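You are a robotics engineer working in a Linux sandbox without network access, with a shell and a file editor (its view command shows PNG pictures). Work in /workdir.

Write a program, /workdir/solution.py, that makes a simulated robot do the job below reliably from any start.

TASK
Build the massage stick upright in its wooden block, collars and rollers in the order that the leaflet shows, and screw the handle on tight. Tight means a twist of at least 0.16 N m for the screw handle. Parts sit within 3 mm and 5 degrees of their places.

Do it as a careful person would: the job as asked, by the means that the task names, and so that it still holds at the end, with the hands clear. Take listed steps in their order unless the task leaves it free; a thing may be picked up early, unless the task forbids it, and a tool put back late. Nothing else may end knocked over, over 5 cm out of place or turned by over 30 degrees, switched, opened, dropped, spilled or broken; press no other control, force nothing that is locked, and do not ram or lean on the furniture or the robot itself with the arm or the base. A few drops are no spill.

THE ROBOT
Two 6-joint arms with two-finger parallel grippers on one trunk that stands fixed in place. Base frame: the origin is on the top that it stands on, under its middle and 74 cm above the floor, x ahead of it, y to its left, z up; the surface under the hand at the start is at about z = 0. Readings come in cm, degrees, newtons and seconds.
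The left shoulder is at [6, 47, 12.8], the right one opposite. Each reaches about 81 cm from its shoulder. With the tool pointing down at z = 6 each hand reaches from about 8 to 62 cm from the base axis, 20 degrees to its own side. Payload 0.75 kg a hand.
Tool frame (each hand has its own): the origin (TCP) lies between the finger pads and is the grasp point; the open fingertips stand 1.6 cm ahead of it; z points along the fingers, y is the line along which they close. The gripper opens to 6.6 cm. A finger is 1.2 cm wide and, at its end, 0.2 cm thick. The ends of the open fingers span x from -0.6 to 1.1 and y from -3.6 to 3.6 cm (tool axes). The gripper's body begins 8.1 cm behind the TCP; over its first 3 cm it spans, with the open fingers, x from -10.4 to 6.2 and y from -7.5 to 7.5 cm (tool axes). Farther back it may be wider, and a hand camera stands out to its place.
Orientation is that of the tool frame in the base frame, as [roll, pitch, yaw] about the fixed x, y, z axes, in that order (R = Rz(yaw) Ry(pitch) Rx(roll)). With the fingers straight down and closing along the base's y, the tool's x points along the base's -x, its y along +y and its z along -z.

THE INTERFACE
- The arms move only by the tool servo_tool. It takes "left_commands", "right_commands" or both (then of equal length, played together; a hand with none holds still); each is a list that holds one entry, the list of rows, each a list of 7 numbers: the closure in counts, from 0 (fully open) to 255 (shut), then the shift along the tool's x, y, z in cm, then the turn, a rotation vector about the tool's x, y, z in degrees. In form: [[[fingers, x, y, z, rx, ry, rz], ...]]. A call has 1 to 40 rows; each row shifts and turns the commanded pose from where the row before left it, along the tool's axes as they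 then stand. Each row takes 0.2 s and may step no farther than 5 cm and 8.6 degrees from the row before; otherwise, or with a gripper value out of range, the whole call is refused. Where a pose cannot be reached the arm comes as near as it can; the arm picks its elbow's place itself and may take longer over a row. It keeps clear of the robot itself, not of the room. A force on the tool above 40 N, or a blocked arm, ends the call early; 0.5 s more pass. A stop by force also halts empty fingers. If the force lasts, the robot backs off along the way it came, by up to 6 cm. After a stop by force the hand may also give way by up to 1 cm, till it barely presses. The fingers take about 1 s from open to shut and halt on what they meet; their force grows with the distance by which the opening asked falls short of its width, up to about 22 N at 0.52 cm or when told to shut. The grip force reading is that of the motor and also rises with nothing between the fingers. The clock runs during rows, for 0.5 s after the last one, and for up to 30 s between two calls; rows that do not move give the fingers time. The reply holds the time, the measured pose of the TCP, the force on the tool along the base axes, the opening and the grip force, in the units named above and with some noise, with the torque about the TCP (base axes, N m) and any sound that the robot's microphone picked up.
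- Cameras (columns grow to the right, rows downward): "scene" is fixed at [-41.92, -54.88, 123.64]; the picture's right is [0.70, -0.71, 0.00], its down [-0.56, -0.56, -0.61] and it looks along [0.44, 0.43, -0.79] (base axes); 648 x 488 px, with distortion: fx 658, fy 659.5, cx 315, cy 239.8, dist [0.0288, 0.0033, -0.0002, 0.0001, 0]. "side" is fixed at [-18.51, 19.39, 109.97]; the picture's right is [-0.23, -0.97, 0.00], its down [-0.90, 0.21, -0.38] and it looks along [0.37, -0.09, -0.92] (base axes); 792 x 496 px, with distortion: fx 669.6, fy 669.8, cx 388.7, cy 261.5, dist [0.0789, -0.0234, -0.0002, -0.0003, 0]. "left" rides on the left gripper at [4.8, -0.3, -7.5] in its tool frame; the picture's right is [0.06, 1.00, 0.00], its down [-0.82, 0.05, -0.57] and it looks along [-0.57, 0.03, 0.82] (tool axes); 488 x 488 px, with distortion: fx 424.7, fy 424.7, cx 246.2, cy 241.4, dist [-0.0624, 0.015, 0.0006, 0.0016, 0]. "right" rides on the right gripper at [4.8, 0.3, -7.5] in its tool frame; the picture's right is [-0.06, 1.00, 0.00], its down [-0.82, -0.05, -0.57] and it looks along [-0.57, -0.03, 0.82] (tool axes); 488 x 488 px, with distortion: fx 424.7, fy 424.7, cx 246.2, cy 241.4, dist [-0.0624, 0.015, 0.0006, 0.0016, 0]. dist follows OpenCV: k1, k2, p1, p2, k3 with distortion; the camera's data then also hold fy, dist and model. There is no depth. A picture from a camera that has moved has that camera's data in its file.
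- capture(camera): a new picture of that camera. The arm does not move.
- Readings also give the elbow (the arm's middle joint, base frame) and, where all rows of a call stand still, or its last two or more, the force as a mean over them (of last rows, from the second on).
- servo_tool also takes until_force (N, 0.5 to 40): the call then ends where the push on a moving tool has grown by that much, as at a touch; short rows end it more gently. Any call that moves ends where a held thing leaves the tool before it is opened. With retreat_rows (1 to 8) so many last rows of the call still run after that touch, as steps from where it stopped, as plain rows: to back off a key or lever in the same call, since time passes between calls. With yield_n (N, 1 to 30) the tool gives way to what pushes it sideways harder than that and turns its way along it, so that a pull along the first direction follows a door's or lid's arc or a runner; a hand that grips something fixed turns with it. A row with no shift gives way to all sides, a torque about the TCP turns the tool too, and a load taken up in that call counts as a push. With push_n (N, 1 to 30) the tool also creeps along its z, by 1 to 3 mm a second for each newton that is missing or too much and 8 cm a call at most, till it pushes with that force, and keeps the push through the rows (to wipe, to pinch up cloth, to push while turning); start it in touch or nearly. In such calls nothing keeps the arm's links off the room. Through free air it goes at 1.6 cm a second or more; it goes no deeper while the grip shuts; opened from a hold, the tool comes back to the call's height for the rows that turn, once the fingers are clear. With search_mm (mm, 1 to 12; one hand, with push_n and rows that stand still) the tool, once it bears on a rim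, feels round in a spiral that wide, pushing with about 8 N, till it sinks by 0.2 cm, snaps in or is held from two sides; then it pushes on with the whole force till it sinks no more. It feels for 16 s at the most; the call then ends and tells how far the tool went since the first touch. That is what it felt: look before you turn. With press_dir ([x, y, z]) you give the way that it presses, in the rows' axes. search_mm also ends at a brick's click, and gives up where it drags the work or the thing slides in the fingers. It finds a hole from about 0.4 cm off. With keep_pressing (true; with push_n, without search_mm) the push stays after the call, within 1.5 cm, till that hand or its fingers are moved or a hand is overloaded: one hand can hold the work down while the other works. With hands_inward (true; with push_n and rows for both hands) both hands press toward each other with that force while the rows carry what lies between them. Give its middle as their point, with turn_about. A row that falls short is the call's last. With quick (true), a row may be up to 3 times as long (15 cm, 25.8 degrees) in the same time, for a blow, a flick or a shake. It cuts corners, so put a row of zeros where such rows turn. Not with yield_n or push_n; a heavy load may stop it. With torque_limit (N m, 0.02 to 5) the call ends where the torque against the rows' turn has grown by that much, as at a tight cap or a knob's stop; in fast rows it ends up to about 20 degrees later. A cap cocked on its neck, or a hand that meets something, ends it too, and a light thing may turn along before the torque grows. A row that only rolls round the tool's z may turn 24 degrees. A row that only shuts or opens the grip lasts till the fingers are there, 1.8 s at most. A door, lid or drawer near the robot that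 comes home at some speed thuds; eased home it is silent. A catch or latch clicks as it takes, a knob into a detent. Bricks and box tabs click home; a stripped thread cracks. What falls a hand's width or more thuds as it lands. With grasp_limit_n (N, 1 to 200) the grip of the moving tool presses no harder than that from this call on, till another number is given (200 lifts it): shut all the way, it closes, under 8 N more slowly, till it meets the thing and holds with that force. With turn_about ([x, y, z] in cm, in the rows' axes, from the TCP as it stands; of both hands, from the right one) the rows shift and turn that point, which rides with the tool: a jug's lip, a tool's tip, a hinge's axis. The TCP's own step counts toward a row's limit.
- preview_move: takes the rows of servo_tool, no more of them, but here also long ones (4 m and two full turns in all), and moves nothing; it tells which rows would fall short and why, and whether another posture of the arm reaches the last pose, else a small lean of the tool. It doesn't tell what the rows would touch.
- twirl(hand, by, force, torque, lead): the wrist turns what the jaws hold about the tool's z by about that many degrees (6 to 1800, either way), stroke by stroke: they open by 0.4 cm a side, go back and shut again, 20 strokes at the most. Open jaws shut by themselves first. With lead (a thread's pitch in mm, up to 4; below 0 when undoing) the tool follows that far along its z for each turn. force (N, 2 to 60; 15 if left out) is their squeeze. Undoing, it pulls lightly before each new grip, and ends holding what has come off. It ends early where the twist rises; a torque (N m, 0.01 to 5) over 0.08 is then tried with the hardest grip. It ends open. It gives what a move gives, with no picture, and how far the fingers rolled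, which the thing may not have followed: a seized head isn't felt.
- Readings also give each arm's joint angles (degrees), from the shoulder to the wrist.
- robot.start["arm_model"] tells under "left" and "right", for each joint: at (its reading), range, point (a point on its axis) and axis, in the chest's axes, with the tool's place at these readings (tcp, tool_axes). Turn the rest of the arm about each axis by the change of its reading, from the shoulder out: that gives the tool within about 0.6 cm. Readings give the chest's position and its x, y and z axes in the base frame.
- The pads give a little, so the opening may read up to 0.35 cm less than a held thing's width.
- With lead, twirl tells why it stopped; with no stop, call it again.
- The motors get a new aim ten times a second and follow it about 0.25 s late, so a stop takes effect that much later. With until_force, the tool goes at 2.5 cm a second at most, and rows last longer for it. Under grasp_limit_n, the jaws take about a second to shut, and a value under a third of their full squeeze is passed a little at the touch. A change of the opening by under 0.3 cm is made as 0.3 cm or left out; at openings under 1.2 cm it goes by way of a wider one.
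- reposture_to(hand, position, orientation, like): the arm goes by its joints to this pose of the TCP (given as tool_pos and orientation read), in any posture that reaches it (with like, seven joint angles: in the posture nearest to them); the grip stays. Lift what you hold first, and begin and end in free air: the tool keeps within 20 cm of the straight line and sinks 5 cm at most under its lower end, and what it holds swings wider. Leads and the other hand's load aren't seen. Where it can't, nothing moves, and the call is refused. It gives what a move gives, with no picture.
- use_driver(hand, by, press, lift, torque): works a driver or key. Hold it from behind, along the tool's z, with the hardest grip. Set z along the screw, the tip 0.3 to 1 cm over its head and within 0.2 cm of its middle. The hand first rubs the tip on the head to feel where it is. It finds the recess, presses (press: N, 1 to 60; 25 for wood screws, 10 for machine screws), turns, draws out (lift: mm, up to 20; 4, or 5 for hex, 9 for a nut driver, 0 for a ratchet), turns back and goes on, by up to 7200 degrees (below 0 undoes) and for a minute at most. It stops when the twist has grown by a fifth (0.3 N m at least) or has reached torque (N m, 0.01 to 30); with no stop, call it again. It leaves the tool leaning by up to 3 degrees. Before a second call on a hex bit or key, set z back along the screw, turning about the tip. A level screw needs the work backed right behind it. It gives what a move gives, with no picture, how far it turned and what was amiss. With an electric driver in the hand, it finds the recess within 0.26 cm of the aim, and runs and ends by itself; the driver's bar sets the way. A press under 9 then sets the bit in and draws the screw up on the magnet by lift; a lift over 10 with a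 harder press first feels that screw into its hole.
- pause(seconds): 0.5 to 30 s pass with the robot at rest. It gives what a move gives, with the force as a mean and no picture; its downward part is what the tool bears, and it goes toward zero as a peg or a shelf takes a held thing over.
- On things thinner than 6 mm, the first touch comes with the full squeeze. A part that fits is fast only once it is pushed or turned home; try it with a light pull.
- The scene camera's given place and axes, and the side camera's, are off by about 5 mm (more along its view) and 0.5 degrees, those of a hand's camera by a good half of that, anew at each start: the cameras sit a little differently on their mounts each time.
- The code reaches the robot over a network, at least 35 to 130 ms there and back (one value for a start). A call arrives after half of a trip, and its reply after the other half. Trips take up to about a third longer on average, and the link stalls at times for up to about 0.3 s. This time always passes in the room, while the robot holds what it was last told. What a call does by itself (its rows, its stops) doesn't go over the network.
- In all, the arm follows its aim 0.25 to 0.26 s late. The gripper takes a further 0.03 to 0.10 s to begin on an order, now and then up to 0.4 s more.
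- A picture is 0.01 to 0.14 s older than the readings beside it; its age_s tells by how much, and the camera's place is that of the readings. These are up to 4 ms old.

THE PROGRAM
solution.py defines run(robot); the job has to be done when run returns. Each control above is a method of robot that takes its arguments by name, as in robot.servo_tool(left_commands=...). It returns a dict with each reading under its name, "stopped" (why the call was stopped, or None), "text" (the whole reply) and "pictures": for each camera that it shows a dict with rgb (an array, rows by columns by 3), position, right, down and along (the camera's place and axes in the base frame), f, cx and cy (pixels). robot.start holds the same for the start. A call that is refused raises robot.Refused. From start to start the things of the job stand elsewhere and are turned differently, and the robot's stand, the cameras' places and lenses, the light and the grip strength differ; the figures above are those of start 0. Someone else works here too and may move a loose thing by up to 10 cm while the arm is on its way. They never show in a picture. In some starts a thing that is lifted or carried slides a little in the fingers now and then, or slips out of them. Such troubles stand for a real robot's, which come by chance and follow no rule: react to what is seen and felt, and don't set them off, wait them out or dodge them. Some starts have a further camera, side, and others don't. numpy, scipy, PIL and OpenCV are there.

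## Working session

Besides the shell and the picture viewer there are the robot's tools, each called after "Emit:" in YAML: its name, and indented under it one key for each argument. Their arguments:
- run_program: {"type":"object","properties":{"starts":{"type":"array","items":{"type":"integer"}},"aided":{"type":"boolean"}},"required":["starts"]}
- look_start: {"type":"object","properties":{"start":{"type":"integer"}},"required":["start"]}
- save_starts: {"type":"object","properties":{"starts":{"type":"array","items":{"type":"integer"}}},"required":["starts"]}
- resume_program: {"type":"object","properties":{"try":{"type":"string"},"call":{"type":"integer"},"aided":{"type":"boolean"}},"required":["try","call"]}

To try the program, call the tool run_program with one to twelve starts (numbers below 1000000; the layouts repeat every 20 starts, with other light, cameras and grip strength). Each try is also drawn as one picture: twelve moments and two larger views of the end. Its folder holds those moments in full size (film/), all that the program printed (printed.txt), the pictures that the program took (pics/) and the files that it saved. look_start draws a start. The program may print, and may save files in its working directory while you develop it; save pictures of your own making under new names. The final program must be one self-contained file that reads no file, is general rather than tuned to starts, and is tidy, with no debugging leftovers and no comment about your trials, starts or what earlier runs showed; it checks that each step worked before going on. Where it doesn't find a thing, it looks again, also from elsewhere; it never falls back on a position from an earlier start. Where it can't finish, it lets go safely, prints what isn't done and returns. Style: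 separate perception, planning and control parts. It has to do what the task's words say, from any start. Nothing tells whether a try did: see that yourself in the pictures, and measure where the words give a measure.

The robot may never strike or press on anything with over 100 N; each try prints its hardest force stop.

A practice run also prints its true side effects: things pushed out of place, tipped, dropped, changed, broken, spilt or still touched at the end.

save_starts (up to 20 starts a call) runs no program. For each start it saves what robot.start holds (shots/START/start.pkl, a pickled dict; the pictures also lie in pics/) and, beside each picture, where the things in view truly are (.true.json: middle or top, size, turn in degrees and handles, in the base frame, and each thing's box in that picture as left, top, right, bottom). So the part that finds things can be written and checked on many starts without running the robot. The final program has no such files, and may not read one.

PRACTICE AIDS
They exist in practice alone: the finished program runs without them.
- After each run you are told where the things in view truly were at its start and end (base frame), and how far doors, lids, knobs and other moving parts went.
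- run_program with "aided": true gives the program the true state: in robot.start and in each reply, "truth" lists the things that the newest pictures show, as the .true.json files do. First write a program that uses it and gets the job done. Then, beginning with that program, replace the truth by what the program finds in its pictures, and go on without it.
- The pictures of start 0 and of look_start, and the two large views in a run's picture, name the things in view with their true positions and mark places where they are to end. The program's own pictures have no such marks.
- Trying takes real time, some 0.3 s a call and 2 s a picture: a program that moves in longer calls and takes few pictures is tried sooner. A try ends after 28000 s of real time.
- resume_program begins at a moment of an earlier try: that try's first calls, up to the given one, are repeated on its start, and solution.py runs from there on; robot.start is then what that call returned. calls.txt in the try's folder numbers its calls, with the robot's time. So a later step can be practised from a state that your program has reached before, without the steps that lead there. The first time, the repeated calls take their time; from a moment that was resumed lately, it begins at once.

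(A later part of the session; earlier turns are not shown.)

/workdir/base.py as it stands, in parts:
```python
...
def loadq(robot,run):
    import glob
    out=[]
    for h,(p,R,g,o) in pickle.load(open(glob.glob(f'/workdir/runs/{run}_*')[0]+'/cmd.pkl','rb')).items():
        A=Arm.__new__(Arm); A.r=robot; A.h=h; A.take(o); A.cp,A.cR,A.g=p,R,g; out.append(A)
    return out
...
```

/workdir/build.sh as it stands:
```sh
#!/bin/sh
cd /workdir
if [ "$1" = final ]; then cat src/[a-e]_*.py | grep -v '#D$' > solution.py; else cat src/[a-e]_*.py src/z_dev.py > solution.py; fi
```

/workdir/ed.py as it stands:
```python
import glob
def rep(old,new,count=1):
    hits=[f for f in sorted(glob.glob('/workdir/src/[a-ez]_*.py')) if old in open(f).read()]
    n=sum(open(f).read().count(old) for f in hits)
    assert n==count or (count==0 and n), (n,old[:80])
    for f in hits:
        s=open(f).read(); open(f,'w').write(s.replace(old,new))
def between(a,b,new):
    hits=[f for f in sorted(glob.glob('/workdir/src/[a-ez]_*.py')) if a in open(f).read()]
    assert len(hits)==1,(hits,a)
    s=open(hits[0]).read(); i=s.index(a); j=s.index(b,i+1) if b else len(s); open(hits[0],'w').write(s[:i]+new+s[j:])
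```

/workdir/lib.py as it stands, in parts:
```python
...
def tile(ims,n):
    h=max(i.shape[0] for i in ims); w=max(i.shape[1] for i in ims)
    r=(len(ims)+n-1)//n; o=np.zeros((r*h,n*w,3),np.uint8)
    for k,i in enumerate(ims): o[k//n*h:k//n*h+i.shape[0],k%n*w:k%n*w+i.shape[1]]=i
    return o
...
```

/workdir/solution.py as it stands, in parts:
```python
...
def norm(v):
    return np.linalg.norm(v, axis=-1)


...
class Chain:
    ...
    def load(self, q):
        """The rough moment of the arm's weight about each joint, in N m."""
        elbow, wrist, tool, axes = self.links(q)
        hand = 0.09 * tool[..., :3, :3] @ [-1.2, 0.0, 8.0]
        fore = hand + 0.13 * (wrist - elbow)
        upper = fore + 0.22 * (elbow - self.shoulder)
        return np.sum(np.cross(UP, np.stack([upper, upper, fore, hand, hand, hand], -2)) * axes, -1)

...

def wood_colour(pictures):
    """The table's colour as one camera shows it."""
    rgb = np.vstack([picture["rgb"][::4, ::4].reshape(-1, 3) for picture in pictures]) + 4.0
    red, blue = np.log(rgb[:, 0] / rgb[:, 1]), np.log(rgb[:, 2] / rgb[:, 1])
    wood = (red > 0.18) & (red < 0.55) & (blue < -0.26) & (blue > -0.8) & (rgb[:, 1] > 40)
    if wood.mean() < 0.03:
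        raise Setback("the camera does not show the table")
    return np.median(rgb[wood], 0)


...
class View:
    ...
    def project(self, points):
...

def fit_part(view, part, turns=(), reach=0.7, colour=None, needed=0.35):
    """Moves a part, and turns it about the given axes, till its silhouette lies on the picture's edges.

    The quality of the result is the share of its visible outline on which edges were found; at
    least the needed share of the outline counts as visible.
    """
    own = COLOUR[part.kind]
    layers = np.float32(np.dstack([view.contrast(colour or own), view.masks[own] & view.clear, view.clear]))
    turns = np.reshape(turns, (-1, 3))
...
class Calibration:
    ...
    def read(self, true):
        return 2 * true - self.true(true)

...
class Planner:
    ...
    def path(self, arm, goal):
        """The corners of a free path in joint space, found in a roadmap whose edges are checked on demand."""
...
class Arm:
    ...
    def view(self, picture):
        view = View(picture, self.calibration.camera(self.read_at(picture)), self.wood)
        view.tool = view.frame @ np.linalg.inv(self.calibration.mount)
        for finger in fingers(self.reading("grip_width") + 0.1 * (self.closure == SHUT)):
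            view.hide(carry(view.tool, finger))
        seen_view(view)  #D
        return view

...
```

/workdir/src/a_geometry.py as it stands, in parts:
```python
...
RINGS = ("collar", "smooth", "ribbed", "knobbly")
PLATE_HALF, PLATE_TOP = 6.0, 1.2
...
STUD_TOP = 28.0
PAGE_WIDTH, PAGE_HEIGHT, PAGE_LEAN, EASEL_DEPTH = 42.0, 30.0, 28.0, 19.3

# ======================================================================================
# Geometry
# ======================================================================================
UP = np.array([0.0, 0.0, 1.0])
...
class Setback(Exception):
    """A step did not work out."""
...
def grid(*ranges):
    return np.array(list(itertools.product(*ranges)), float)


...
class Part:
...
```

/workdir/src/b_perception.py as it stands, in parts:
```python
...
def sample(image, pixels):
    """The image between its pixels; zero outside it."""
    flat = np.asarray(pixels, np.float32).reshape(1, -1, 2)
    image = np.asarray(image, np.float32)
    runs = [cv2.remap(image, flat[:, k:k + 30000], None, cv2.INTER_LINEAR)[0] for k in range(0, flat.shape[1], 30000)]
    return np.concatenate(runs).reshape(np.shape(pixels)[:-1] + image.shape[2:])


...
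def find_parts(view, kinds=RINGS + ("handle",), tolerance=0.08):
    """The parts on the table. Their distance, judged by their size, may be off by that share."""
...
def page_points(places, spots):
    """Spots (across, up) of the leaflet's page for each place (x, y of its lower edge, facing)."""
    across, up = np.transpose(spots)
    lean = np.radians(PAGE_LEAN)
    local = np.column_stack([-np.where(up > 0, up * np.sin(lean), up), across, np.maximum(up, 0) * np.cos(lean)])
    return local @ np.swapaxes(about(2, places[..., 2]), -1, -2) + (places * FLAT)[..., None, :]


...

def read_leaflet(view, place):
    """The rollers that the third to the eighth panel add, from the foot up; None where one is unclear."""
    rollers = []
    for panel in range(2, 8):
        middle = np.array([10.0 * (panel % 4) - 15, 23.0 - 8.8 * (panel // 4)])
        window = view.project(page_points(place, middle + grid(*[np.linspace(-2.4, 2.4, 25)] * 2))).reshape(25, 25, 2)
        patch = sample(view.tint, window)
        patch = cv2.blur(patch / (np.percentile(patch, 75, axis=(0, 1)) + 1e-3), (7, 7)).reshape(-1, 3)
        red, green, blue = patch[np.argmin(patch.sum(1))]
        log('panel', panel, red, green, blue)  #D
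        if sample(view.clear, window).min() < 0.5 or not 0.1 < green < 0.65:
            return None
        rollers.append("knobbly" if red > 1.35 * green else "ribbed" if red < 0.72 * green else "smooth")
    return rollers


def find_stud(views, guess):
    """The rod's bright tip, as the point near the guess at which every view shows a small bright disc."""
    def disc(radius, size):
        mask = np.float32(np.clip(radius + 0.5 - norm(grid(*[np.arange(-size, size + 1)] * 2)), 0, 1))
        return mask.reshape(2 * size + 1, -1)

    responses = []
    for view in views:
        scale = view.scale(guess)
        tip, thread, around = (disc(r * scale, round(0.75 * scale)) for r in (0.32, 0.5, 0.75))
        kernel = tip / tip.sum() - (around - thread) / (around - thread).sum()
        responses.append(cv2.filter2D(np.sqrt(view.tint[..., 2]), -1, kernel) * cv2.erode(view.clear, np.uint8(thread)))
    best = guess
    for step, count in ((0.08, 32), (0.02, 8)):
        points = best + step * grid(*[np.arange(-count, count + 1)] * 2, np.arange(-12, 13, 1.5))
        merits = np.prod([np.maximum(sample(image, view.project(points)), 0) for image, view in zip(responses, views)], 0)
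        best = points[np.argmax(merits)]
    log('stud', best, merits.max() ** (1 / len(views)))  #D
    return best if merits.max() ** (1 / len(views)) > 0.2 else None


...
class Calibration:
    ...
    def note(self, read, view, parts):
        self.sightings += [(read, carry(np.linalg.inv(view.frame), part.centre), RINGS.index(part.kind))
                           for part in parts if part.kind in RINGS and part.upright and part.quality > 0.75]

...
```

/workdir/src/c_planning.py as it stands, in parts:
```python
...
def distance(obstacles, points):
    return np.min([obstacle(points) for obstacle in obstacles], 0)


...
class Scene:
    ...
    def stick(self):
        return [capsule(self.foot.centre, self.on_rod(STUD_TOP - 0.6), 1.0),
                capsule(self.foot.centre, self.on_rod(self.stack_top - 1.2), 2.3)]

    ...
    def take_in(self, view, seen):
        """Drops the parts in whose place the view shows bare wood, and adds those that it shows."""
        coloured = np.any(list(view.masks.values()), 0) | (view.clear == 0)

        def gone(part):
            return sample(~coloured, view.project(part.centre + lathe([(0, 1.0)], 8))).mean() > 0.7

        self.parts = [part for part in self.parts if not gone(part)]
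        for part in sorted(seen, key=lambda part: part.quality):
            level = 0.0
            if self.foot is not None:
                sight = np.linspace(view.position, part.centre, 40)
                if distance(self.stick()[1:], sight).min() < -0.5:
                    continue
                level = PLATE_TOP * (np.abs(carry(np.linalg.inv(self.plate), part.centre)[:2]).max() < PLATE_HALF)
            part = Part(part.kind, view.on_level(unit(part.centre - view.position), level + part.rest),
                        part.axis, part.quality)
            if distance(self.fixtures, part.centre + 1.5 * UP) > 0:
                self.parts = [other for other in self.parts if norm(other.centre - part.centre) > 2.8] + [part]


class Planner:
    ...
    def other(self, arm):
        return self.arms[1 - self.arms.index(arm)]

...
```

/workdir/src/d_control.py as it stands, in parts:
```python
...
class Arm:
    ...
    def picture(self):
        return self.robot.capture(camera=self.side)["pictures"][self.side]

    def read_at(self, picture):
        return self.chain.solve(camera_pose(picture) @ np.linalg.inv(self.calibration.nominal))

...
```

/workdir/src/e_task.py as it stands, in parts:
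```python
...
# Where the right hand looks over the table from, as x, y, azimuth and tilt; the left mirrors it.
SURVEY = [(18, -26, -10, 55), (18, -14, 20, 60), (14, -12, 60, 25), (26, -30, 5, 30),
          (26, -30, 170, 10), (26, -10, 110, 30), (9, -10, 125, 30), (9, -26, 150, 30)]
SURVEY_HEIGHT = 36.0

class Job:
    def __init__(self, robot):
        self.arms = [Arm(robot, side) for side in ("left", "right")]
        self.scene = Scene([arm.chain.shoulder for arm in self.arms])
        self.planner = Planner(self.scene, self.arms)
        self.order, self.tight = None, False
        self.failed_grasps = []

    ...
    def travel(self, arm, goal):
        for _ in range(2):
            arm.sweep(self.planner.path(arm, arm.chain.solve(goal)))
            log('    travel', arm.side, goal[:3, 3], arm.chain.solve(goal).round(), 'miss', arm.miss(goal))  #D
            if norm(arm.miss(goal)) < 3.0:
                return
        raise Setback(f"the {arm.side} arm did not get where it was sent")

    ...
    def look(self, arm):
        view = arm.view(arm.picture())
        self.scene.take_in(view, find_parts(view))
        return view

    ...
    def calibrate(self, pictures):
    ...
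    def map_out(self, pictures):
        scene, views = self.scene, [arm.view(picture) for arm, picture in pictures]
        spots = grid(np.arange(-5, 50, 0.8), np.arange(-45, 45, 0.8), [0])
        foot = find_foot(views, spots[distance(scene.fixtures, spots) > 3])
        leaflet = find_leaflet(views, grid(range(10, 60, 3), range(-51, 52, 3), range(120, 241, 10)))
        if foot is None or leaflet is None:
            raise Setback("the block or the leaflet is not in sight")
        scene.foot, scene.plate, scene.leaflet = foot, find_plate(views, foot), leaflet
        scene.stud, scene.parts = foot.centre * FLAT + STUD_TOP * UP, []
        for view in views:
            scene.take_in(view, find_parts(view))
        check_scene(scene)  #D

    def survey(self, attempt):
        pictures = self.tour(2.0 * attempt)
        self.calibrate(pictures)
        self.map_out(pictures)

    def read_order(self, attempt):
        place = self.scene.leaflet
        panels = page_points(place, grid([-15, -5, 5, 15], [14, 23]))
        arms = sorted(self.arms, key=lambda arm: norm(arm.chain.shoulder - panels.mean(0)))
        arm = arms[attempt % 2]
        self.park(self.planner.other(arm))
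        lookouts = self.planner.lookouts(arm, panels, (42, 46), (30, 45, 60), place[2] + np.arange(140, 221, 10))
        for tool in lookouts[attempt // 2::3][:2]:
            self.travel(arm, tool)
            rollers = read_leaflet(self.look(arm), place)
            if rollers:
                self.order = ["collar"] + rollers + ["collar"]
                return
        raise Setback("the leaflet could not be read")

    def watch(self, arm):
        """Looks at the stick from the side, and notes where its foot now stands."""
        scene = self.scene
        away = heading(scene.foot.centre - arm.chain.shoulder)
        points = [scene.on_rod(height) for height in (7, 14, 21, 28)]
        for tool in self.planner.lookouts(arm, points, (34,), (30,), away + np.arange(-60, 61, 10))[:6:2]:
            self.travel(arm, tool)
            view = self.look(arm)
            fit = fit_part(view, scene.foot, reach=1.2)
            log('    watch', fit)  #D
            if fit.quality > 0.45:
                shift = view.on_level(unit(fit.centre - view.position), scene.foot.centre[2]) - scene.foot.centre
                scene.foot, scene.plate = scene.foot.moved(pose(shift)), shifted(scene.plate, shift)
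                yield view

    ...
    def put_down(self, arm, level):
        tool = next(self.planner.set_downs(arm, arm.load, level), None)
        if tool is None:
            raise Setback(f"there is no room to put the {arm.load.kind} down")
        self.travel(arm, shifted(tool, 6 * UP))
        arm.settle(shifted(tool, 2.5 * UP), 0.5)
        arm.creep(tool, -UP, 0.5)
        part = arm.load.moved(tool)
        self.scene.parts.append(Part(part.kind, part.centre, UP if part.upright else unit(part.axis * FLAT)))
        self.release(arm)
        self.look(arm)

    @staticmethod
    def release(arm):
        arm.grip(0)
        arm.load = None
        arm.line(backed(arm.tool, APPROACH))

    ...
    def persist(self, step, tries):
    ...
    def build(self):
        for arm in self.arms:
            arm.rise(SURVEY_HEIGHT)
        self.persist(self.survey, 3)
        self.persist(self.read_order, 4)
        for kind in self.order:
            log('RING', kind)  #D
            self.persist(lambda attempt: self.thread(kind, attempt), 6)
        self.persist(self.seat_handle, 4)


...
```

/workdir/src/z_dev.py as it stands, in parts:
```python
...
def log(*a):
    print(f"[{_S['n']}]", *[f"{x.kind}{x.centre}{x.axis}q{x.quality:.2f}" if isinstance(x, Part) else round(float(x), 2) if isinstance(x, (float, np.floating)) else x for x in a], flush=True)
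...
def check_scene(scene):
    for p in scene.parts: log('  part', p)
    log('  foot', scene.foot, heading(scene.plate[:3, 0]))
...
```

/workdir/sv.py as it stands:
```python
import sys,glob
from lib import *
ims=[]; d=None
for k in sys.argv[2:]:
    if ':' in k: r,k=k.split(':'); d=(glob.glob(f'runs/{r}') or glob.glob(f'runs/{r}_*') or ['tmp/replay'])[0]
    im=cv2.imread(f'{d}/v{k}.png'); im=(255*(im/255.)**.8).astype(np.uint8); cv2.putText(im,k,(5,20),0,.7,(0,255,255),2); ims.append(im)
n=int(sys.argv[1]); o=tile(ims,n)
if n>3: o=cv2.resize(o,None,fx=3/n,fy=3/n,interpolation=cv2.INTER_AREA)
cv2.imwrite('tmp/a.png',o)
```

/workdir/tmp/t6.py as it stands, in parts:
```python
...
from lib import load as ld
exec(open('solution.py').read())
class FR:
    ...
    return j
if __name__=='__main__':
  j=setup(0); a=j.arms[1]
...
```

View /workdir/tmp/a.png

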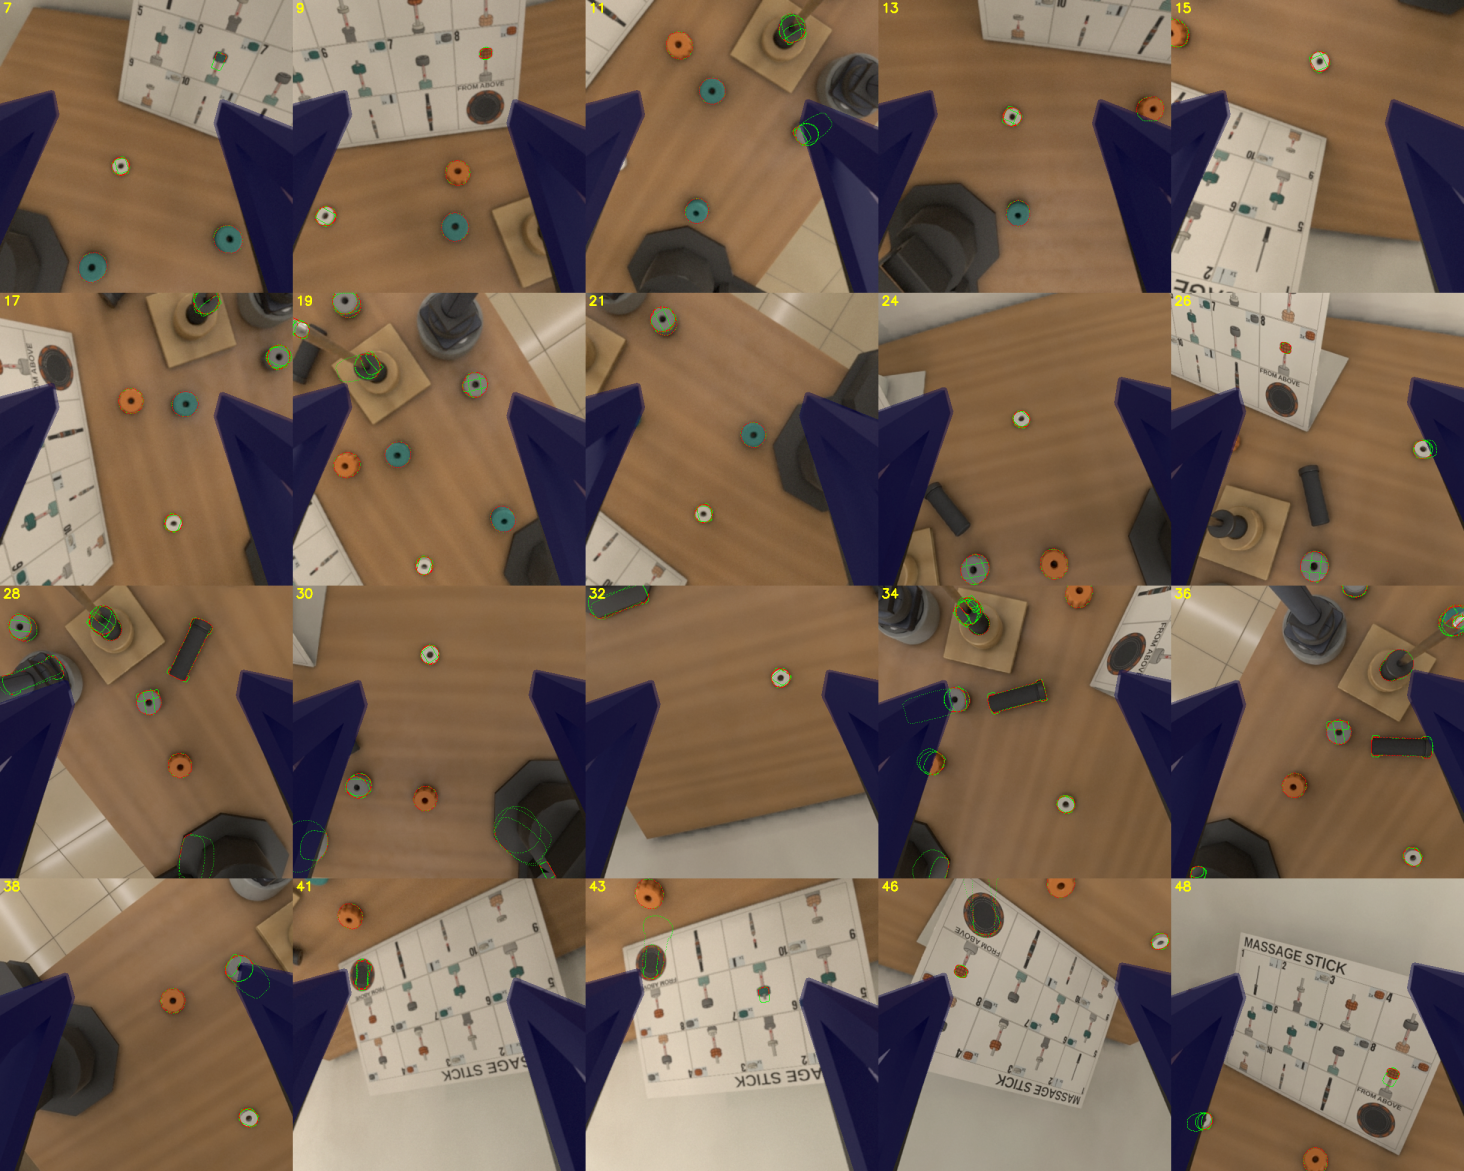

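```bash
cd /workdir && cat > replay.py <<'E'
import sys,glob,pickle,os
def records(run):
    d=(glob.glob(f'/workdir/runs/{run}') or glob.glob(f'/workdir/runs/{run}_*'))[0]; f=open(d+'/rec.pkl','rb'); out=[]
    try:
        while True: out.append(pickle.load(f))
    except EOFError: return d,out
class Done(BaseException): pass
class Fake:
    class Refused(Exception): pass
    def __init__(s,rec,upto): s.start=rec[0]; s.rec=rec; s.k=0; s.upto=upto
    def __getattr__(s,name):
        def call(**kw):
            s.k+=1
            if s.k>=len(s.rec) or s.k>s.upto: raise Done
            if s.rec[s.k][0]!=name: print('DIVERGED',s.k,name); raise Done
            return s.rec[s.k][2]
        return call
def replay(run,upto=10**9,own=True,quiet=True):
    """own: with the run's own program. Returns its globals; g['VIEWS'][n] are (picture, frame, wood, clear, tool)"""
    d,rec=records(run); g={'__name__':'__main__'}
    exec(compile(open(d+'/solution.py' if own else '/workdir/solution.py').read(),'solution.py','exec'),g)
    os.makedirs('/workdir/tmp/replay',exist_ok=True); g['_S']['out']='/workdir/tmp/replay'
    if quiet: g['log']=lambda *a:None
    g['VIEWS']={}; sv=g['seen_view']
    def seen(v):
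        n=g['_S']['ids'][id(v.rgb)]; g['VIEWS'][n]=(list(rec[n][2]['pictures'].values())[0],v.frame,[a for a in g['JOB'].arms if a.side==rec[n][1]['camera']][0].wood,v.clear,v.tool)
        if not quiet: sv(v)
    g['seen_view']=seen
    init=g['Job'].__init__
    def i2(s,r): g['JOB']=s; init(s,r)
    g['Job'].__init__=i2; g['REC']=rec
    try: g['run'](Fake(rec,upto))
    except Done: pass
    return g
def fresh():
    g={'__name__':'__main__'}; exec(compile(''.join(open(f).read() for f in sorted(glob.glob('/workdir/src/[a-ez]_*.py'))),'src','exec'),g); return g
def view(G,g,n):
    p,f,w,c,t=g['VIEWS'][n]; v=G['View'](p,f,w); v.clear=c; v.tool=t; return v
if __name__=='__main__': replay(sys.argv[1],int(sys.argv[2]) if len(sys.argv)>2 else 10**9,False,False)
E
cat > tmp/t8.py <<'E'
import sys; sys.path.insert(0,'.')
from replay import *; from lib import *
g=replay('013',39); G=fresh(); ims=[]
for n in (19,24,26,28,30,36):
    v=view(G,g,n); p=min((p for p in g['JOB'].scene.parts if p.kind=='smooth'),key=lambda p:np.linalg.norm(v.project(p.centre)-244))
    f=G['fit_part'](v,p); c=v.project(p.centre); print(n,f.quality)
    cut=lambda im,z=1: cv2.resize(cv2.getRectSubPix(im,(70*z,70*z),tuple((c+.5)*z-.5)),(245,245),interpolation=cv2.INTER_AREA)
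    ims+=[cut(dbg(v,4),4),cut(np.uint8(np.dstack([v.masks['pale'],v.masks['dark'],v.masks['orange']])*255)),cut(np.uint8(np.clip(np.dstack([v.cool]*3)*250+80,0,255)))]
cv2.imwrite('tmp/a.png',tile(ims,6))
E
python3 tmp/t8.py
```

```text
19 1.0
24 1.0
26 1.0
28 1.0
30 0.9777777777777777
36 1.0
```

View /workdir/tmp/a.png

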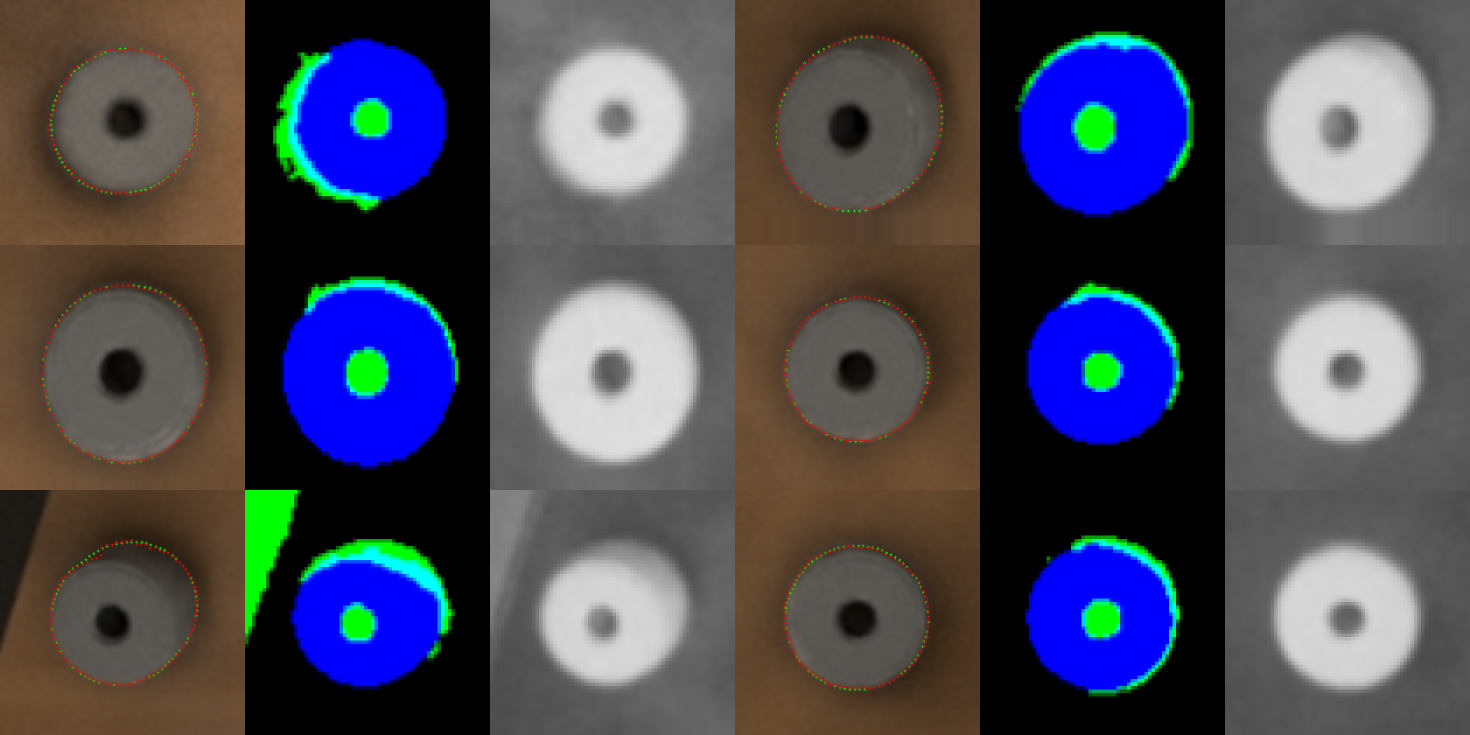

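```bash
cd /workdir && python3 - <<'E'
from ed import *
between("def read_leaflet(","def find_stud(",'''def read_panel(view, place, middle):
    """The roller that the panel round that spot of the page adds, or None where the view does not show it."""
    window = view.project(page_points(place, middle + grid(*[np.linspace(-2.4, 2.4, 25)] * 2))).reshape(25, 25, 2)
    paper = sample(view.masks["pale"] & view.clear, window)
    if sample(view.clear, window).min() < 0.5 or paper[:, [0, -1]].mean() < 0.9:
        return None
    patch = sample(view.tint, window)
    patch = cv2.blur(patch / np.percentile(patch, 75, axis=(0, 1)), (7, 7)).reshape(-1, 3)
    red, green, _ = patch[np.argmin(patch.sum(1))]
    log('panel', middle, red, green)  #D
    if not 0.15 < green < 0.68:
        return None
    return "knobbly" if red > 1.28 * green else "ribbed" if red < 0.83 * green else "smooth"


''')
rep('''PAGE_WIDTH, PAGE_HEIGHT, PAGE_LEAN, EASEL_DEPTH = 42.0, 30.0, 28.0, 19.3
''','''PAGE_WIDTH, PAGE_HEIGHT, PAGE_LEAN, EASEL_DEPTH = 42.0, 30.0, 28.0, 19.3
# The middles (across, up) of the leaflet's panels that add a roller, between those for the two collars.
ROLLER_PANELS = np.array([(10.0 * (panel % 4) - 15, 23.0 - 8.8 * (panel // 4)) for panel in range(2, 8)])
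''')
between("    def read_order(","    def watch(",'''    def read_order(self):
        """Reads the leaflet's panels; each has to read the same in two views."""
        place, views, rollers = self.scene.leaflet, list(self.overview), []
        for middle in ROLLER_PANELS:
            point = page_points(place, [middle])
            lookouts = ((arm, tool) for arm in sorted(self.arms, key=lambda arm: norm(arm.chain.shoulder - point[0]))
                        for tool in self.planner.lookouts(arm, point, (36,), (35, 55), place[2] + np.arange(140, 221, 20))[:4])
            while True:
                votes = [read_panel(view, place, middle) for view in views]
                second, first = sorted(RINGS, key=votes.count)[-2:]
                if votes.count(first) >= votes.count(second) + 2:
                    break
                arm, tool = next(lookouts, (None, None))
                if arm is None:
                    raise Setback("the leaflet could not be read")
                self.travel(arm, tool)
                views.append(self.look(arm))
            rollers.append(first)
        self.order = ["collar"] + rollers + ["collar"]

''')
rep("""        self.map_out(pictures)

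""","""        self.map_out(pictures)
        self.read_order()

""")
rep("        self.persist(self.read_order, 4)\n","")
rep("""        check_scene(scene)  #D""","""        self.overview = views
        check_scene(scene)  #D""")
rep("self.order, self.tight = None, False","self.overview, self.order, self.tight = [], None, False")
between("SURVEY = [","SURVEY_HEIGHT",'''SURVEY = [(26, -32, 5, 35), (18, -26, -10, 60), (18, -14, 20, 65), (14, -10, 60, 25), (22, -2, 100, 50),
          (26, -12, 140, 20), (9, -6, 120, 35), (9, -26, 150, 30), (12, -18, 200, 10)]
''')
rep("""            if distance(self.fixtures, part.centre + 1.5 * UP) > 0:
                self.parts = [other for other in self.parts if norm(other.centre - part.centre) > 2.8] + [part]""",
"""            rivals = [other for other in self.parts if norm(other.centre - part.centre) < 2.8]
            if distance(self.fixtures, part.centre + 1.5 * UP) > 0 and all(r.quality < part.quality + 0.15 for r in rivals):
                self.parts = [other for other in self.parts if other not in rivals] + [part]""")
rep("""        view = arm.view(arm.picture())
        self.scene.take_in(view, find_parts(view))
        return view""","""        picture = arm.picture()
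        view = arm.view(picture)
        parts = self.scene.take_in(view, find_parts(view))
        arm.calibration.note(arm.read_at(picture), view, parts)
        return view""")
rep("""        for part in sorted(seen, key=lambda part: part.quality):
            level = 0.0
            if self.foot is not None:
                sight = np.linspace(view.position, part.centre, 40)
                if distance(self.stick()[1:], sight).min() < -0.5:
                    continue
                level = PLATE_TOP""","""        seen = [part for part in seen if self.stick()[1](np.linspace(view.position, part.centre, 40)).min() > -0.5]
        for part in sorted(seen, key=lambda part: part.quality):
            level = PLATE_TOP""")
rep("""if other not in rivals] + [part]
""","""if other not in rivals] + [part]
        return seen
""")
rep("""        self.release(arm)
        place = Part(""","""        self.release(arm)
        calibrate([arm.calibration for arm in self.arms], (1.0,))
        place = Part(""")
E
./build.sh; python3 tmp/t6.py | head -9
```

```text
[  58.  -22.   90.  -27.   89. -132.] [7.]
[102. -10.  94. -60. 112. -84.] [3.09]
[101.  -5.  93. -64.  82. -96.] [1.84]
[  83.    4.   65.   -9.   88. -159.] [6.85]
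[ 58.  11.  67.  35.  65. 134.] [5.64]
[ 51.  26.  35.  23. 117. 101.] [6.29]
[ 74.   7.  65.  24.  83. 137.] [7.]
[ 54. -15.  84.  32. 112.  96.] [6.92]
[ 73.   8.  57.   9. 121.  57.] [6.65]
```

Emit:
run_program:
  starts: [3]
  aided: true

```text
start 3: the program ran to its end; ended at 591 s after 409 calls; force stops 0; side effects: none; picture: runs/014_start3/film.png
truly, at the start (base frame, cm): end collar middle [34.3, -25.6, 0.5], turned -76.0 degrees; knobbly roller middle [27.2, 9.1, 1.2], turned -162.0 degrees; smooth roller middle [11.5, -12.4, 1.2], turned 176.0 degrees; ribbed roller middle [10.3, 32.7, 1.2], turned 167.0 degrees; ribbed roller middle [18.9, 12.5, 1.2], turned -125.0 degrees; smooth roller middle [1.7, 10.1, 1.2], turned -14.0 degrees; knobbly roller middle [9.4, -24.5, 1.2], turned -17.0 degrees; end collar middle [27.4, 32.5, 0.5], turned -109.0 degrees; screw handle middle [21.6, -9.5, 1.7], turned -151.0 degrees; leaflet middle [46.3, 14.1, 13.3], turned -101.0 degrees; handled rod middle [13.5, 0.0, 14.6], turned -90.0 degrees
truly, at the end (base frame, cm): end collar middle [13.5, 0.0, 10.7], turned -132.0 degrees; knobbly roller middle [27.2, 9.1, 1.2], turned -162.0 degrees; smooth roller middle [11.5, -12.4, 1.2], turned 176.0 degrees; ribbed roller middle [13.5, 0.0, 17.2], turned 37.0 degrees; ribbed roller middle [13.5, 0.0, 19.6], turned -144.0 degrees; smooth roller middle [13.5, 0.0, 14.8], turned -12.0 degrees; knobbly roller middle [13.6, 0.0, 12.4], turned -85.0 degrees; end collar middle [27.4, 32.5, 0.5], turned -109.0 degrees; screw handle middle [21.6, -9.5, 1.7], turned -151.0 degrees; leaflet middle [46.3, 14.1, 13.3], turned -101.0 degrees
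.   36.  ] [-93. -11.  95.  61. 104.  89.] miss [-0.02 -0.01  0.01]
[374]     travel left [21.75 14.   36.  ] [-93.  -6.  94.  63.  75. 100.] miss [ 0.09 -0.3   0.44]
[376]     travel left [17.75 10.   36.  ] [-76.   5.  64.   7.  87. 165.] miss [-0.1   0.26 -0.02]
[379]     travel left [25.75  2.   36.  ] [ -53.   15.   62.  -37.   68. -130.] miss [ 0.08  0.1  -0.01]
[381]     travel left [29.75 12.   36.  ] [ -47.   34.   22.  -24.  123. -100.] miss [-0.04  0.25 -0.04]
[383]     travel left [12.75  6.   36.  ] [ -68.    9.   62.  -27.   85. -131.] miss [-0.26  0.27  0.62]
[385]     travel left [12.75 26.   36.  ] [-46. -11.  81. -32. 115. -89.] miss [ 0.08 -0.21 -0.12]
[387]     travel left [15.75 18.   36.  ] [-67.  11.  54.  -9. 122. -51.] miss [ 0.22 -0.62 -0.09]
[389]     travel left [24.28 36.44 35.68] [-30. -22.  85.  -0. 100.   0.] miss [-0.    0.39  0.01]
[390]     travel right [ 29.75 -32.    36.  ] [  49.  -18.   88.  -23.   84. -139.] miss [ 0.11  0.4  -0.3 ]
[392]     travel right [ 21.75 -26.    36.  ] [ 93. -11.  95. -61. 104. -89.] miss [-0.06 -0.1   0.27]
[394]     travel right [ 21.75 -14.    36.  ] [  93.   -6.   94.  -63.   75. -100.] miss [0.06 0.07 0.56]
[396]     travel right [ 17.75 -10.    36.  ] [  76.    5.   64.   -7.   87. -165.] miss [-0.17 -0.04 -0.3 ]
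[399]     travel right [25.75 -2.   36.  ] [ 53.  15.  62.  37.  68. 130.] miss [ 0.12 -0.03  0.13]
[401]     travel right [ 29.75 -12.    36.  ] [ 47.  34.  22.  24. 123. 100.] miss [-0.    0.   -0.15]
[403]     travel right [12.75 -6.   36.  ] [ 68.   9.  62.  27.  85. 131.] miss [-0.21 -0.25  0.53]
[405]     travel right [ 12.75 -26.    36.  ] [ 46. -11.  81.  32. 115.  89.] miss [-0.02  0.23 -0.14]
[407]     travel right [ 15.75 -18.    36.  ] [ 67.  11.  54.   9. 122.  51.] miss [0.37 0.02 0.02]
[408] foot 0.96 [34.2  0.6  7.4] [0.0, 0.0, 0.42, 0.46, 0.47, 0.52, 0.0, 0.0, 0.41, 0.0, 0.0, 0.57, 0.0, 0.49, 0.61, 0.0, 0.0, 0.4]
[408] leaflet [ 36.3   16.15 169.6 ] 0.76
[408]   part collar[26.67 32.78  0.5 ][0. 0. 1.]q0.97
[408]   part knobbly[26.67  9.26  1.2 ][0. 0. 1.]q1.00
[408]   part smooth[ 11.07 -12.31   1.2 ][0. 0. 1.]q1.00
[408]   part handle[21.22 -9.33  1.65][-0.87 -0.49 -0.  ]q1.00
[408]   foot foot[34.9   0.13  7.4 ][0. 0. 1.]q1.00 39.0
[409]     travel right [ 24.29 -36.44  35.68] [ 30. -22.  85.   0. 100.  -0.] miss [-0.37 -0.18  0.15]
[409] SETBACK no ribbed is in sight and in reach
Not done: no ribbed is in sight and in reach
[409] END real 484.38 cpu 44.08
```

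```bash
cd /workdir && grep -v -E 'travel|creep|settle|panel| part ' runs/014_start3/printed.txt | cut -c1-190 | head -110; grep -A45 'RING knobbly' runs/014_start3/printed.txt | head -48 | cut -c1-150
```

```text
[44] calib 54 size [2.99 0.23 1.61 0.84] xy med/90 [0.03 0.06] range% 0.46
[44]     [ 0.19  0.61  0.36  0.49  1.43  2.18 -0.    0.03  0.01  0.11  0.08  0.    0.38  0.32 -0.1  -0.39  0.06 -0.06]
[44]     [ 0.31  0.28  0.3   0.63  0.44  3.4   0.   -0.01  0.05  0.06  0.07  0.   -0.09 -0.36  0.01  0.25 -0.09  0.15]
[44] foot 0.96 [13.4  0.6  7.4] [0.0, 0.0, 0.7, 0.9, 0.81, 0.0, 0.84, 0.0, 0.0, 0.0, 0.0, 0.68, 0.81, 0.73, 0.0, 0.82, 0.0, 0.0]
[44] leaflet [ 36.1   16.15 169.6 ] 0.72
[44]   foot foot[12.92  0.04  7.4 ][0. 0. 1.]q1.00 0.0
[48] RING collar
[48]   fetch right collar[ 33.83 -25.34   0.5 ][0. 0. 1.]q1.00 7.25
[50]     pick collar[ 33.74 -25.4    0.41][0. 0. 1.]q0.97 [-0.06 -0.05  0.  ]
[53]     pick collar[ 33.82 -25.42   0.62][0. 0. 1.]q1.00 [ 0.04 -0.03  0.  ]
[60]     grip 2.88
[65]     load collar[ 0.38 -0.02  1.2 ][ 0.44  0.   -0.9 ]q1.00 was [0.33 0.   1.23] err[-0.46  0.21  0.13] tilt 1
[67]     load collar[ 0.39 -0.01  1.19][ 0.44 -0.   -0.9 ]q1.00 was [ 0.38 -0.02  1.2 ] err[-0.41  0.1   0.17] tilt 1
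[67] stud [12.94  0.08 27.49] 0.71
[83] TEXT heard: thud
[84] calib 56 size [2.77 0.28 1.65 0.88] xy med/90 [0.03 0.06] range% 0.5
[84]     [ 0.17  0.64  0.34  0.48  1.45  2.18  0.    0.04  0.01  0.11  0.08  0.    0.38  0.32 -0.1  -0.38  0.05 -0.06]
[84]     [ 0.27  0.45  0.15  0.66  0.49  3.41  0.    0.04  0.01 -0.03 -0.02 -0.   -0.09 -0.36 -0.01  0.28 -0.1   0.15]
[86]     watch foot[12.39 -0.65  7.77][0. 0. 1.]q0.55
[86]     on stack 0.89 [ 0.06 -0.05  0.26] 1.0
[86] RING knobbly
[86]   fetch right knobbly[  8.93 -24.47   1.2 ][0. 0. 1.]q1.00 7.19
[88]     pick knobbly[  8.96 -24.56   1.41][0. 0. 1.]q1.00 [-0.   -0.12  0.  ]
[90]     pick knobbly[  9.02 -24.6    1.37][0. 0. 1.]q1.00 [ 0.09 -0.01  0.  ]
[96]     grip 3.96
[101]     load knobbly[ 0.35 -0.01  0.31][ 0.44 -0.   -0.9 ]q1.00 was [0.25 0.   0.44] err[-0.49  0.11  0.18] tilt 1
[103]     load knobbly[ 0.35 -0.01  0.31][ 0.44 -0.   -0.9 ]q1.00 was [ 0.35 -0.01  0.31] err[-0.38  0.1   0.16] tilt 1
[103] stud [13.    0.08 28.12] 0.79
[119] TEXT heard: thud
[120] calib 61 size [2.94 0.32 1.58 0.91] xy med/90 [0.03 0.07] range% 0.5
[120]     [ 0.27  0.6   0.39  0.49  1.45  2.17 -0.    0.04  0.02  0.09  0.1   0.    0.38  0.32 -0.1  -0.38  0.05 -0.06]
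[120]     [ 0.28  0.64 -0.09  0.55  0.62  3.41 -0.    0.04  0.03  0.19 -0.04  0.   -0.1  -0.35  0.03  0.22 -0.1   0.14]
[122]     watch foot[12.78 -0.22  7.47][0. 0. 1.]q0.55
[122]     on stack 0.84 [-0.01  0.    0.2 ] 0.89
[122] RING smooth
[122]   fetch left smooth[ 0.98 10.3   1.2 ][0. 0. 1.]q0.96 6.59
[124]     pick smooth[ 1.14 10.27  1.52][0. 0. 1.]q1.00 [ 0.19 -0.08  0.  ]
[126]     pick smooth[ 1.17 10.23  1.42][0. 0. 1.]q1.00 [0.01 0.   0.  ]
[132]     grip 3.96
[137]     load smooth[0.28 0.01 0.49][ 0.44 -0.   -0.9 ]q0.89 was [0.14 0.   0.62] err[-0.31  0.21  0.13] tilt 0
[140]     load smooth[0.28 0.01 0.49][ 0.44 -0.   -0.9 ]q0.90 was [0.28 0.01 0.49] err[-0.34  0.13  0.05] tilt 1
[140] stud [13.12  0.04 26.95] 0.4
[159] calib 64 size [2.91 0.45 1.48 0.85] xy med/90 [0.04 0.08] range% 0.48
[159]     [ 0.18  0.66  0.54  0.55  1.38  2.18 -0.    0.04  0.05  0.18  0.25  0.    0.38  0.33 -0.09 -0.43  0.02 -0.09]
[159]     [ 0.25  0.59 -0.09  0.55  0.61  3.42 -0.    0.03  0.02  0.19 -0.06  0.   -0.1  -0.35  0.03  0.22 -0.09  0.15]
[161]     watch foot[15.43  2.97 11.06][0. 0. 1.]q0.38
[163]     watch foot[12.9  -0.01  6.8 ][0. 0. 1.]q0.65
[163]     on stack 0.78 [-0.05  0.03  0.64] 1.0
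[163] RING ribbed
[163]   fetch left ribbed[ 9.55 32.87  1.2 ][0. 0. 1.]q1.00 6.9
[165]     pick ribbed[ 9.66 32.84  1.61][0. 0. 1.]q1.00 [0.1  0.04 0.  ]
[167]     pick ribbed[ 9.63 32.89  1.45][0. 0. 1.]q1.00 [-0.02 -0.    0.  ]
[173]     grip 3.96
[178]     load ribbed[0.44 0.03 0.39][ 0.44  0.   -0.9 ]q0.97 was [0.35 0.   0.51] err[-0.33  0.16  0.23] tilt 2
[180]     load ribbed[0.44 0.03 0.39][ 0.44  0.   -0.9 ]q0.94 was [0.44 0.03 0.39] err[-0.32  0.11  0.11] tilt 2
[180] stud [13.1  0.  26.8] 0.4
[198] calib 66 size [2.9  0.45 1.56 0.84] xy med/90 [0.04 0.08] range% 0.46
[198]     [ 0.2   0.69  0.45  0.54  1.39  2.19 -0.    0.04  0.04  0.15  0.12  0.    0.36  0.33 -0.07 -0.41  0.03 -0.07]
[198]     [ 0.24  0.58 -0.08  0.55  0.61  3.42 -0.    0.03  0.02  0.19 -0.06  0.   -0.1  -0.35  0.03  0.22 -0.08  0.15]
[200]     watch foot[12.77 -0.54  6.25][0. 0. 1.]q0.49
[200]     on stack 0.81 [ 0.01 -0.01  1.18] 0.68
[202]     watch foot[12.85  0.08  6.85][0. 0. 1.]q0.68
[202]     on stack 0.92 [ 0.04 -0.05  1.16] 0.81
[204]     watch foot[12.9  -0.45  6.26][0. 0. 1.]q0.48
[204]     on stack 0.9 [-0.05  0.01  1.12] 0.86
[204] SETBACK the ribbed is not in its place
[204]   fetch left ribbed[18.23 12.77  1.2 ][0. 0. 1.]q1.00 6.48
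[206]     pick ribbed[18.22 12.78  1.53][0. 0. 1.]q1.00 [ 0.04 -0.01  0.  ]
[208]     pick ribbed[18.26 12.74  1.39][0. 0. 1.]q1.00 [ 0.   -0.02  0.  ]
[214]     grip 3.98
[219]     load ribbed[0.34 0.02 0.51][ 0.44  0.   -0.9 ]q0.86 was [0.18 0.   0.53] err[-0.41  0.08  0.21] tilt 2
[222]     load ribbed[0.34 0.01 0.51][ 0.44  0.   -0.9 ]q0.94 was [0.34 0.02 0.51] err[-0.36  0.14  0.15] tilt 2
[222] stud [13.12 -0.04 26.8 ] 0.37
[242] calib 68 size [2.9  0.45 1.58 0.84] xy med/90 [0.04 0.08] range% 0.46
[242]     [ 0.21  0.73  0.38  0.53  1.42  2.2   0.    0.04  0.04  0.14  0.11  0.    0.37  0.33 -0.07 -0.41  0.03 -0.08]
[242]     [ 0.24  0.59 -0.08  0.55  0.62  3.42 -0.    0.03  0.03  0.19 -0.05  0.   -0.1  -0.35  0.03  0.21 -0.08  0.15]
[244]     watch foot[13.    0.12  7.01][0. 0. 1.]q0.63
[244]     on stack 0.67 [ 0.04 -0.03  1.15] 1.0
[246]     watch foot[12.77 -0.16  6.59][0. 0. 1.]q0.57
[246]     on stack 0.7 [ 0.1  -0.08  1.13] 1.0
[248]     watch foot[12.93 -0.41  6.32][0. 0. 1.]q0.49
[248]     on stack 0.66 [ 0.02 -0.01  1.11] 1.0
[248] SETBACK the ribbed is not in its place
[288] foot 0.91 [34.2  0.6  7.4] [0.0, 0.0, 0.34, 0.0, 0.51, 0.66, 0.0, 0.0, 0.26, 0.0, 0.0, 0.57, 0.0, 0.43, 0.65, 0.0, 0.0, 0.55]
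[288] leaflet [ 36.3  16.3 169.3] 0.72
[288]   foot foot[33.87  0.23  7.4 ][0. 0. 1.]q1.00 0.0
[289] SETBACK no ribbed is in sight and in reach
[328] foot 0.95 [34.2  0.6  7.4] [0.0, 0.0, 0.37, 0.0, 0.47, 0.56, 0.0, 0.0, 0.26, 0.0, 0.0, 0.58, 0.0, 0.44, 0.7, 0.0, 0.0, 0.56]
[328] leaflet [ 36.3   16.15 169.6 ] 0.74
[328]   foot foot[34.13 -0.14  7.4 ][0. 0. 1.]q1.00 30.0
[329] SETBACK no ribbed is in sight and in reach
[368] foot 0.95 [34.2  0.6  7.4] [0.0, 0.0, 0.34, 0.0, 0.47, 0.7, 0.0, 0.0, 0.28, 0.0, 0.0, 0.5, 0.0, 0.4, 0.69, 0.0, 0.0, 0.55]
[368] leaflet [ 36.25  16.15 169.6 ] 0.74
[368]   foot foot[33.91 -0.18  7.4 ][0. 0. 1.]q1.00 27.0
[369] SETBACK no ribbed is in sight and in reach
[408] foot 0.96 [34.2  0.6  7.4] [0.0, 0.0, 0.42, 0.46, 0.47, 0.52, 0.0, 0.0, 0.41, 0.0, 0.0, 0.57, 0.0, 0.49, 0.61, 0.0, 0.0, 0.4]
[408] leaflet [ 36.3   16.15 169.6 ] 0.76
[408]   foot foot[34.9   0.13  7.4 ][0. 0. 1.]q1.00 39.0
[409] SETBACK no ribbed is in sight and in reach
Not done: no ribbed is in sight and in reach
[409] END real 484.38 cpu 44.08
[86] RING knobbly
[86]   fetch right knobbly[  8.93 -24.47   1.2 ][0. 0. 1.]q1.00 7.19
[87]     travel right [ 12.8  -22.23   9.7 ] [ 64.  12. 108.  14.  82.  29.] miss [-0.39 -0.43 -0.58]
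[88]     pick knobbly[  8.96 -24.56   1.41][0. 0. 1.]q1.00 [-0.   -0.12  0.  ]
[89]       settle [ 0.1   0.18 -0.02] [ 0.    0.45 -0.51 -0.09  0.21  0.09]
[90]     pick knobbly[  9.02 -24.6    1.37][0. 0. 1.]q1.00 [ 0.09 -0.01  0.  ]
[91]       creep [-0.   -0.01  0.  ] 2.2 lag 0 [1. 1. 2.] [ 1.04  1.93  2.72  1.17 -4.59 -0.93]
[92]       creep [-0.09 -0.03  0.05] 1.42 lag 0 [-0.3  0.   1.8] [ 0.76  1.15  1.84  0.91 -2.96 -0.58]
[93]       creep [-0.03  0.05 -0.  ] 0.74 lag 0.02 [1.4 0.  0.8] [ 0.7   0.62  0.85  0.16 -1.71  0.14]
[94]       creep [ 0.1  -0.05 -0.03] 0.15 lag 0.13 [0.5 0.5 1.4] [ 0.08  0.14  0.19 -0.27 -0.38  0.17]
[95]       creep [ 0.1  -0.07 -0.03] -0.08 lag 0.09 [ 1.3 -0.1  1.3] [-0.13 -0.15  0.01 -0.3   0.05  0.38]
[96]     grip 3.96
[98]     travel right [17.88 -0.78 32.47] [ 65.  36.  29.  27. 107. 116.] miss [ 0.29  0.11 -0.45]
[99]       settle [-0.11 -0.5   0.78] [-0.03 -1.37  0.6  -0.26  0.02 -0.36]
[100]       settle [-0.08  0.04 -0.02] [ 0.2   0.32 -0.55 -0.19  0.43  0.09]
[101]     load knobbly[ 0.35 -0.01  0.31][ 0.44 -0.   -0.9 ]q1.00 was [0.25 0.   0.44] err[-0.49  0.11  0.18] tilt 1
[102]       settle [-0.03 -0.05 -0.3 ] [-0.05 -0.3   1.05  0.12 -0.62 -0.39]
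[103]     load knobbly[ 0.35 -0.01  0.31][ 0.44 -0.   -0.9 ]q1.00 was [ 0.35 -0.01  0.31] err[-0.38  0.1   0.16] tilt 1
[103] stud [13.    0.08 28.12] 0.79
[104]       settle [ 0.36  0.51 -0.42] [-0.41  2.   -2.2   0.59  1.13  0.26]
[105]       settle [-0.09 -0.04  0.  ] [ 0.04 -0.23  0.39  0.1  -0.21  0.09]
[106]       creep [-0.11 -0.16  0.01] 1.24 lag 0.29 [1.  1.5 2.3] [ 0.15 -1.59  4.89 -0.4  -2.97 -1.22]
[107]       creep [-0.12 -0.26  0.01] -0.02 lag 0 [2.1 4.7 2.6] [ 0.11 -1.54  2.35 -0.32 -1.63 -0.84]
[108]       settle [-0.07 -0.09  0.15] [ 0.09 -0.49  0.46 -0.16 -0.35 -0.31]
[109]       settle [-0.11 -0.04  0.08] [ 0.15 -0.07 -0.09 -0.11  0.13  0.25]
[110]       creep [ 0.09 -0.   -0.  ] 3.95 lag 0.12 [1.9 5.5 2.3] [-0.15 -1.97 10.68  0.11 -7.87 -3.81]
[111]       creep [ 0.07 -0.   -0.  ] 3.44 lag 0.12 [2.2 5.7 2.6] [-0.12 -1.65  9.19  0.13 -6.85 -3.22]
[112]       creep [ 0.1   0.03 -0.  ] 2.97 lag 0.15 [0.8 6.  2.6] [-0.13 -1.1   7.42  0.13 -5.56 -2.64]
[113]       creep [ 0.02  0.08 -0.  ] 2.43 lag 0.1 [2.  5.9 3.3] [-0.01 -0.73  5.79  0.13 -4.46 -2.03]
[114]       creep [-0.14  0.03  0.  ] 2.1 lag 0.28 [1.3 4.7 1.6] [ 0.33 -0.78  5.11 -0.35 -3.93 -1.53]
[115]       creep [-0.1   0.01  0.  ] 1.69 lag 0.37 [1.9 5.3 1.7] [ 0.22 -0.76  4.35 -0.19 -3.41 -1.22]
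[116]       creep [ 0.03 -0.08  0.  ] 1.02 lag 0.2 [1.9 5.2 1.7] [ 0.01 -0.77  3.09 -0.13 -2.42 -1.25]
[117]       creep [-0.04 -0.04  0.  ] 0.42 lag 0.1 [2.6 5.  1.3] [ 0.02 -0.07  0.9   0.04 -0.53 -0.36]
[118]       creep [-0.02 -0.06  0.  ] -0.03 lag 0.11 [2.  5.1 1.7] [-0.08 -0.06  0.07  0.2   0.11  0.05]
[119] TEXT heard: thud
[120] calib 61 size [2.94 0.32 1.58 0.91] xy med/90 [0.03 0.07] range% 0.5
[120]     [ 0.27  0.6   0.39  0.49  1.45  2.17 -0.    0.04  0.02  0.09  0.1   0.    0.38  0.32 -0.1  -0.38  0.05 -0.06]
[120]     [ 0.28  0.64 -0.09  0.55  0.62  3.41 -0.    0.04  0.03  0.19 -0.04  0.   -0.1  -0.35  0.03  0.22 -0.1   0.14]
[121]     travel right [ -0.97 -17.31  29.9 ] [118.  -7.  87. -23.  89.  61.] miss [ 0.32 -0.29  0.11]
[122]     watch foot[12.78 -0.22  7.47][0. 0. 1.]q0.55
[122]     on stack 0.84 [-0.01  0.    0.2 ] 0.89
[122] RING smooth
[122]   fetch left smooth[ 0.98 10.3   1.2 ][0. 0. 1.]q0.96 6.59
[123]     travel left [-1.26 14.18  9.7 ] [-115.    4.  117.   29.   47.  107.] miss [-0.16 -0.01  0.59]
[124]     pick smooth[ 1.14 10.27  1.52][0. 0. 1.]q1.00 [ 0.19 -0.08  0.  ]
[125]       settle [ 0.26  0.01 -0.19] [ 0.51  0.12  0.28  0.11 -0.52 -0.39]
```

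```bash
cd /workdir && python3 sv.py 3 014:67 103 140 180 86 122 161 200 246
```

```text
(no output)
```

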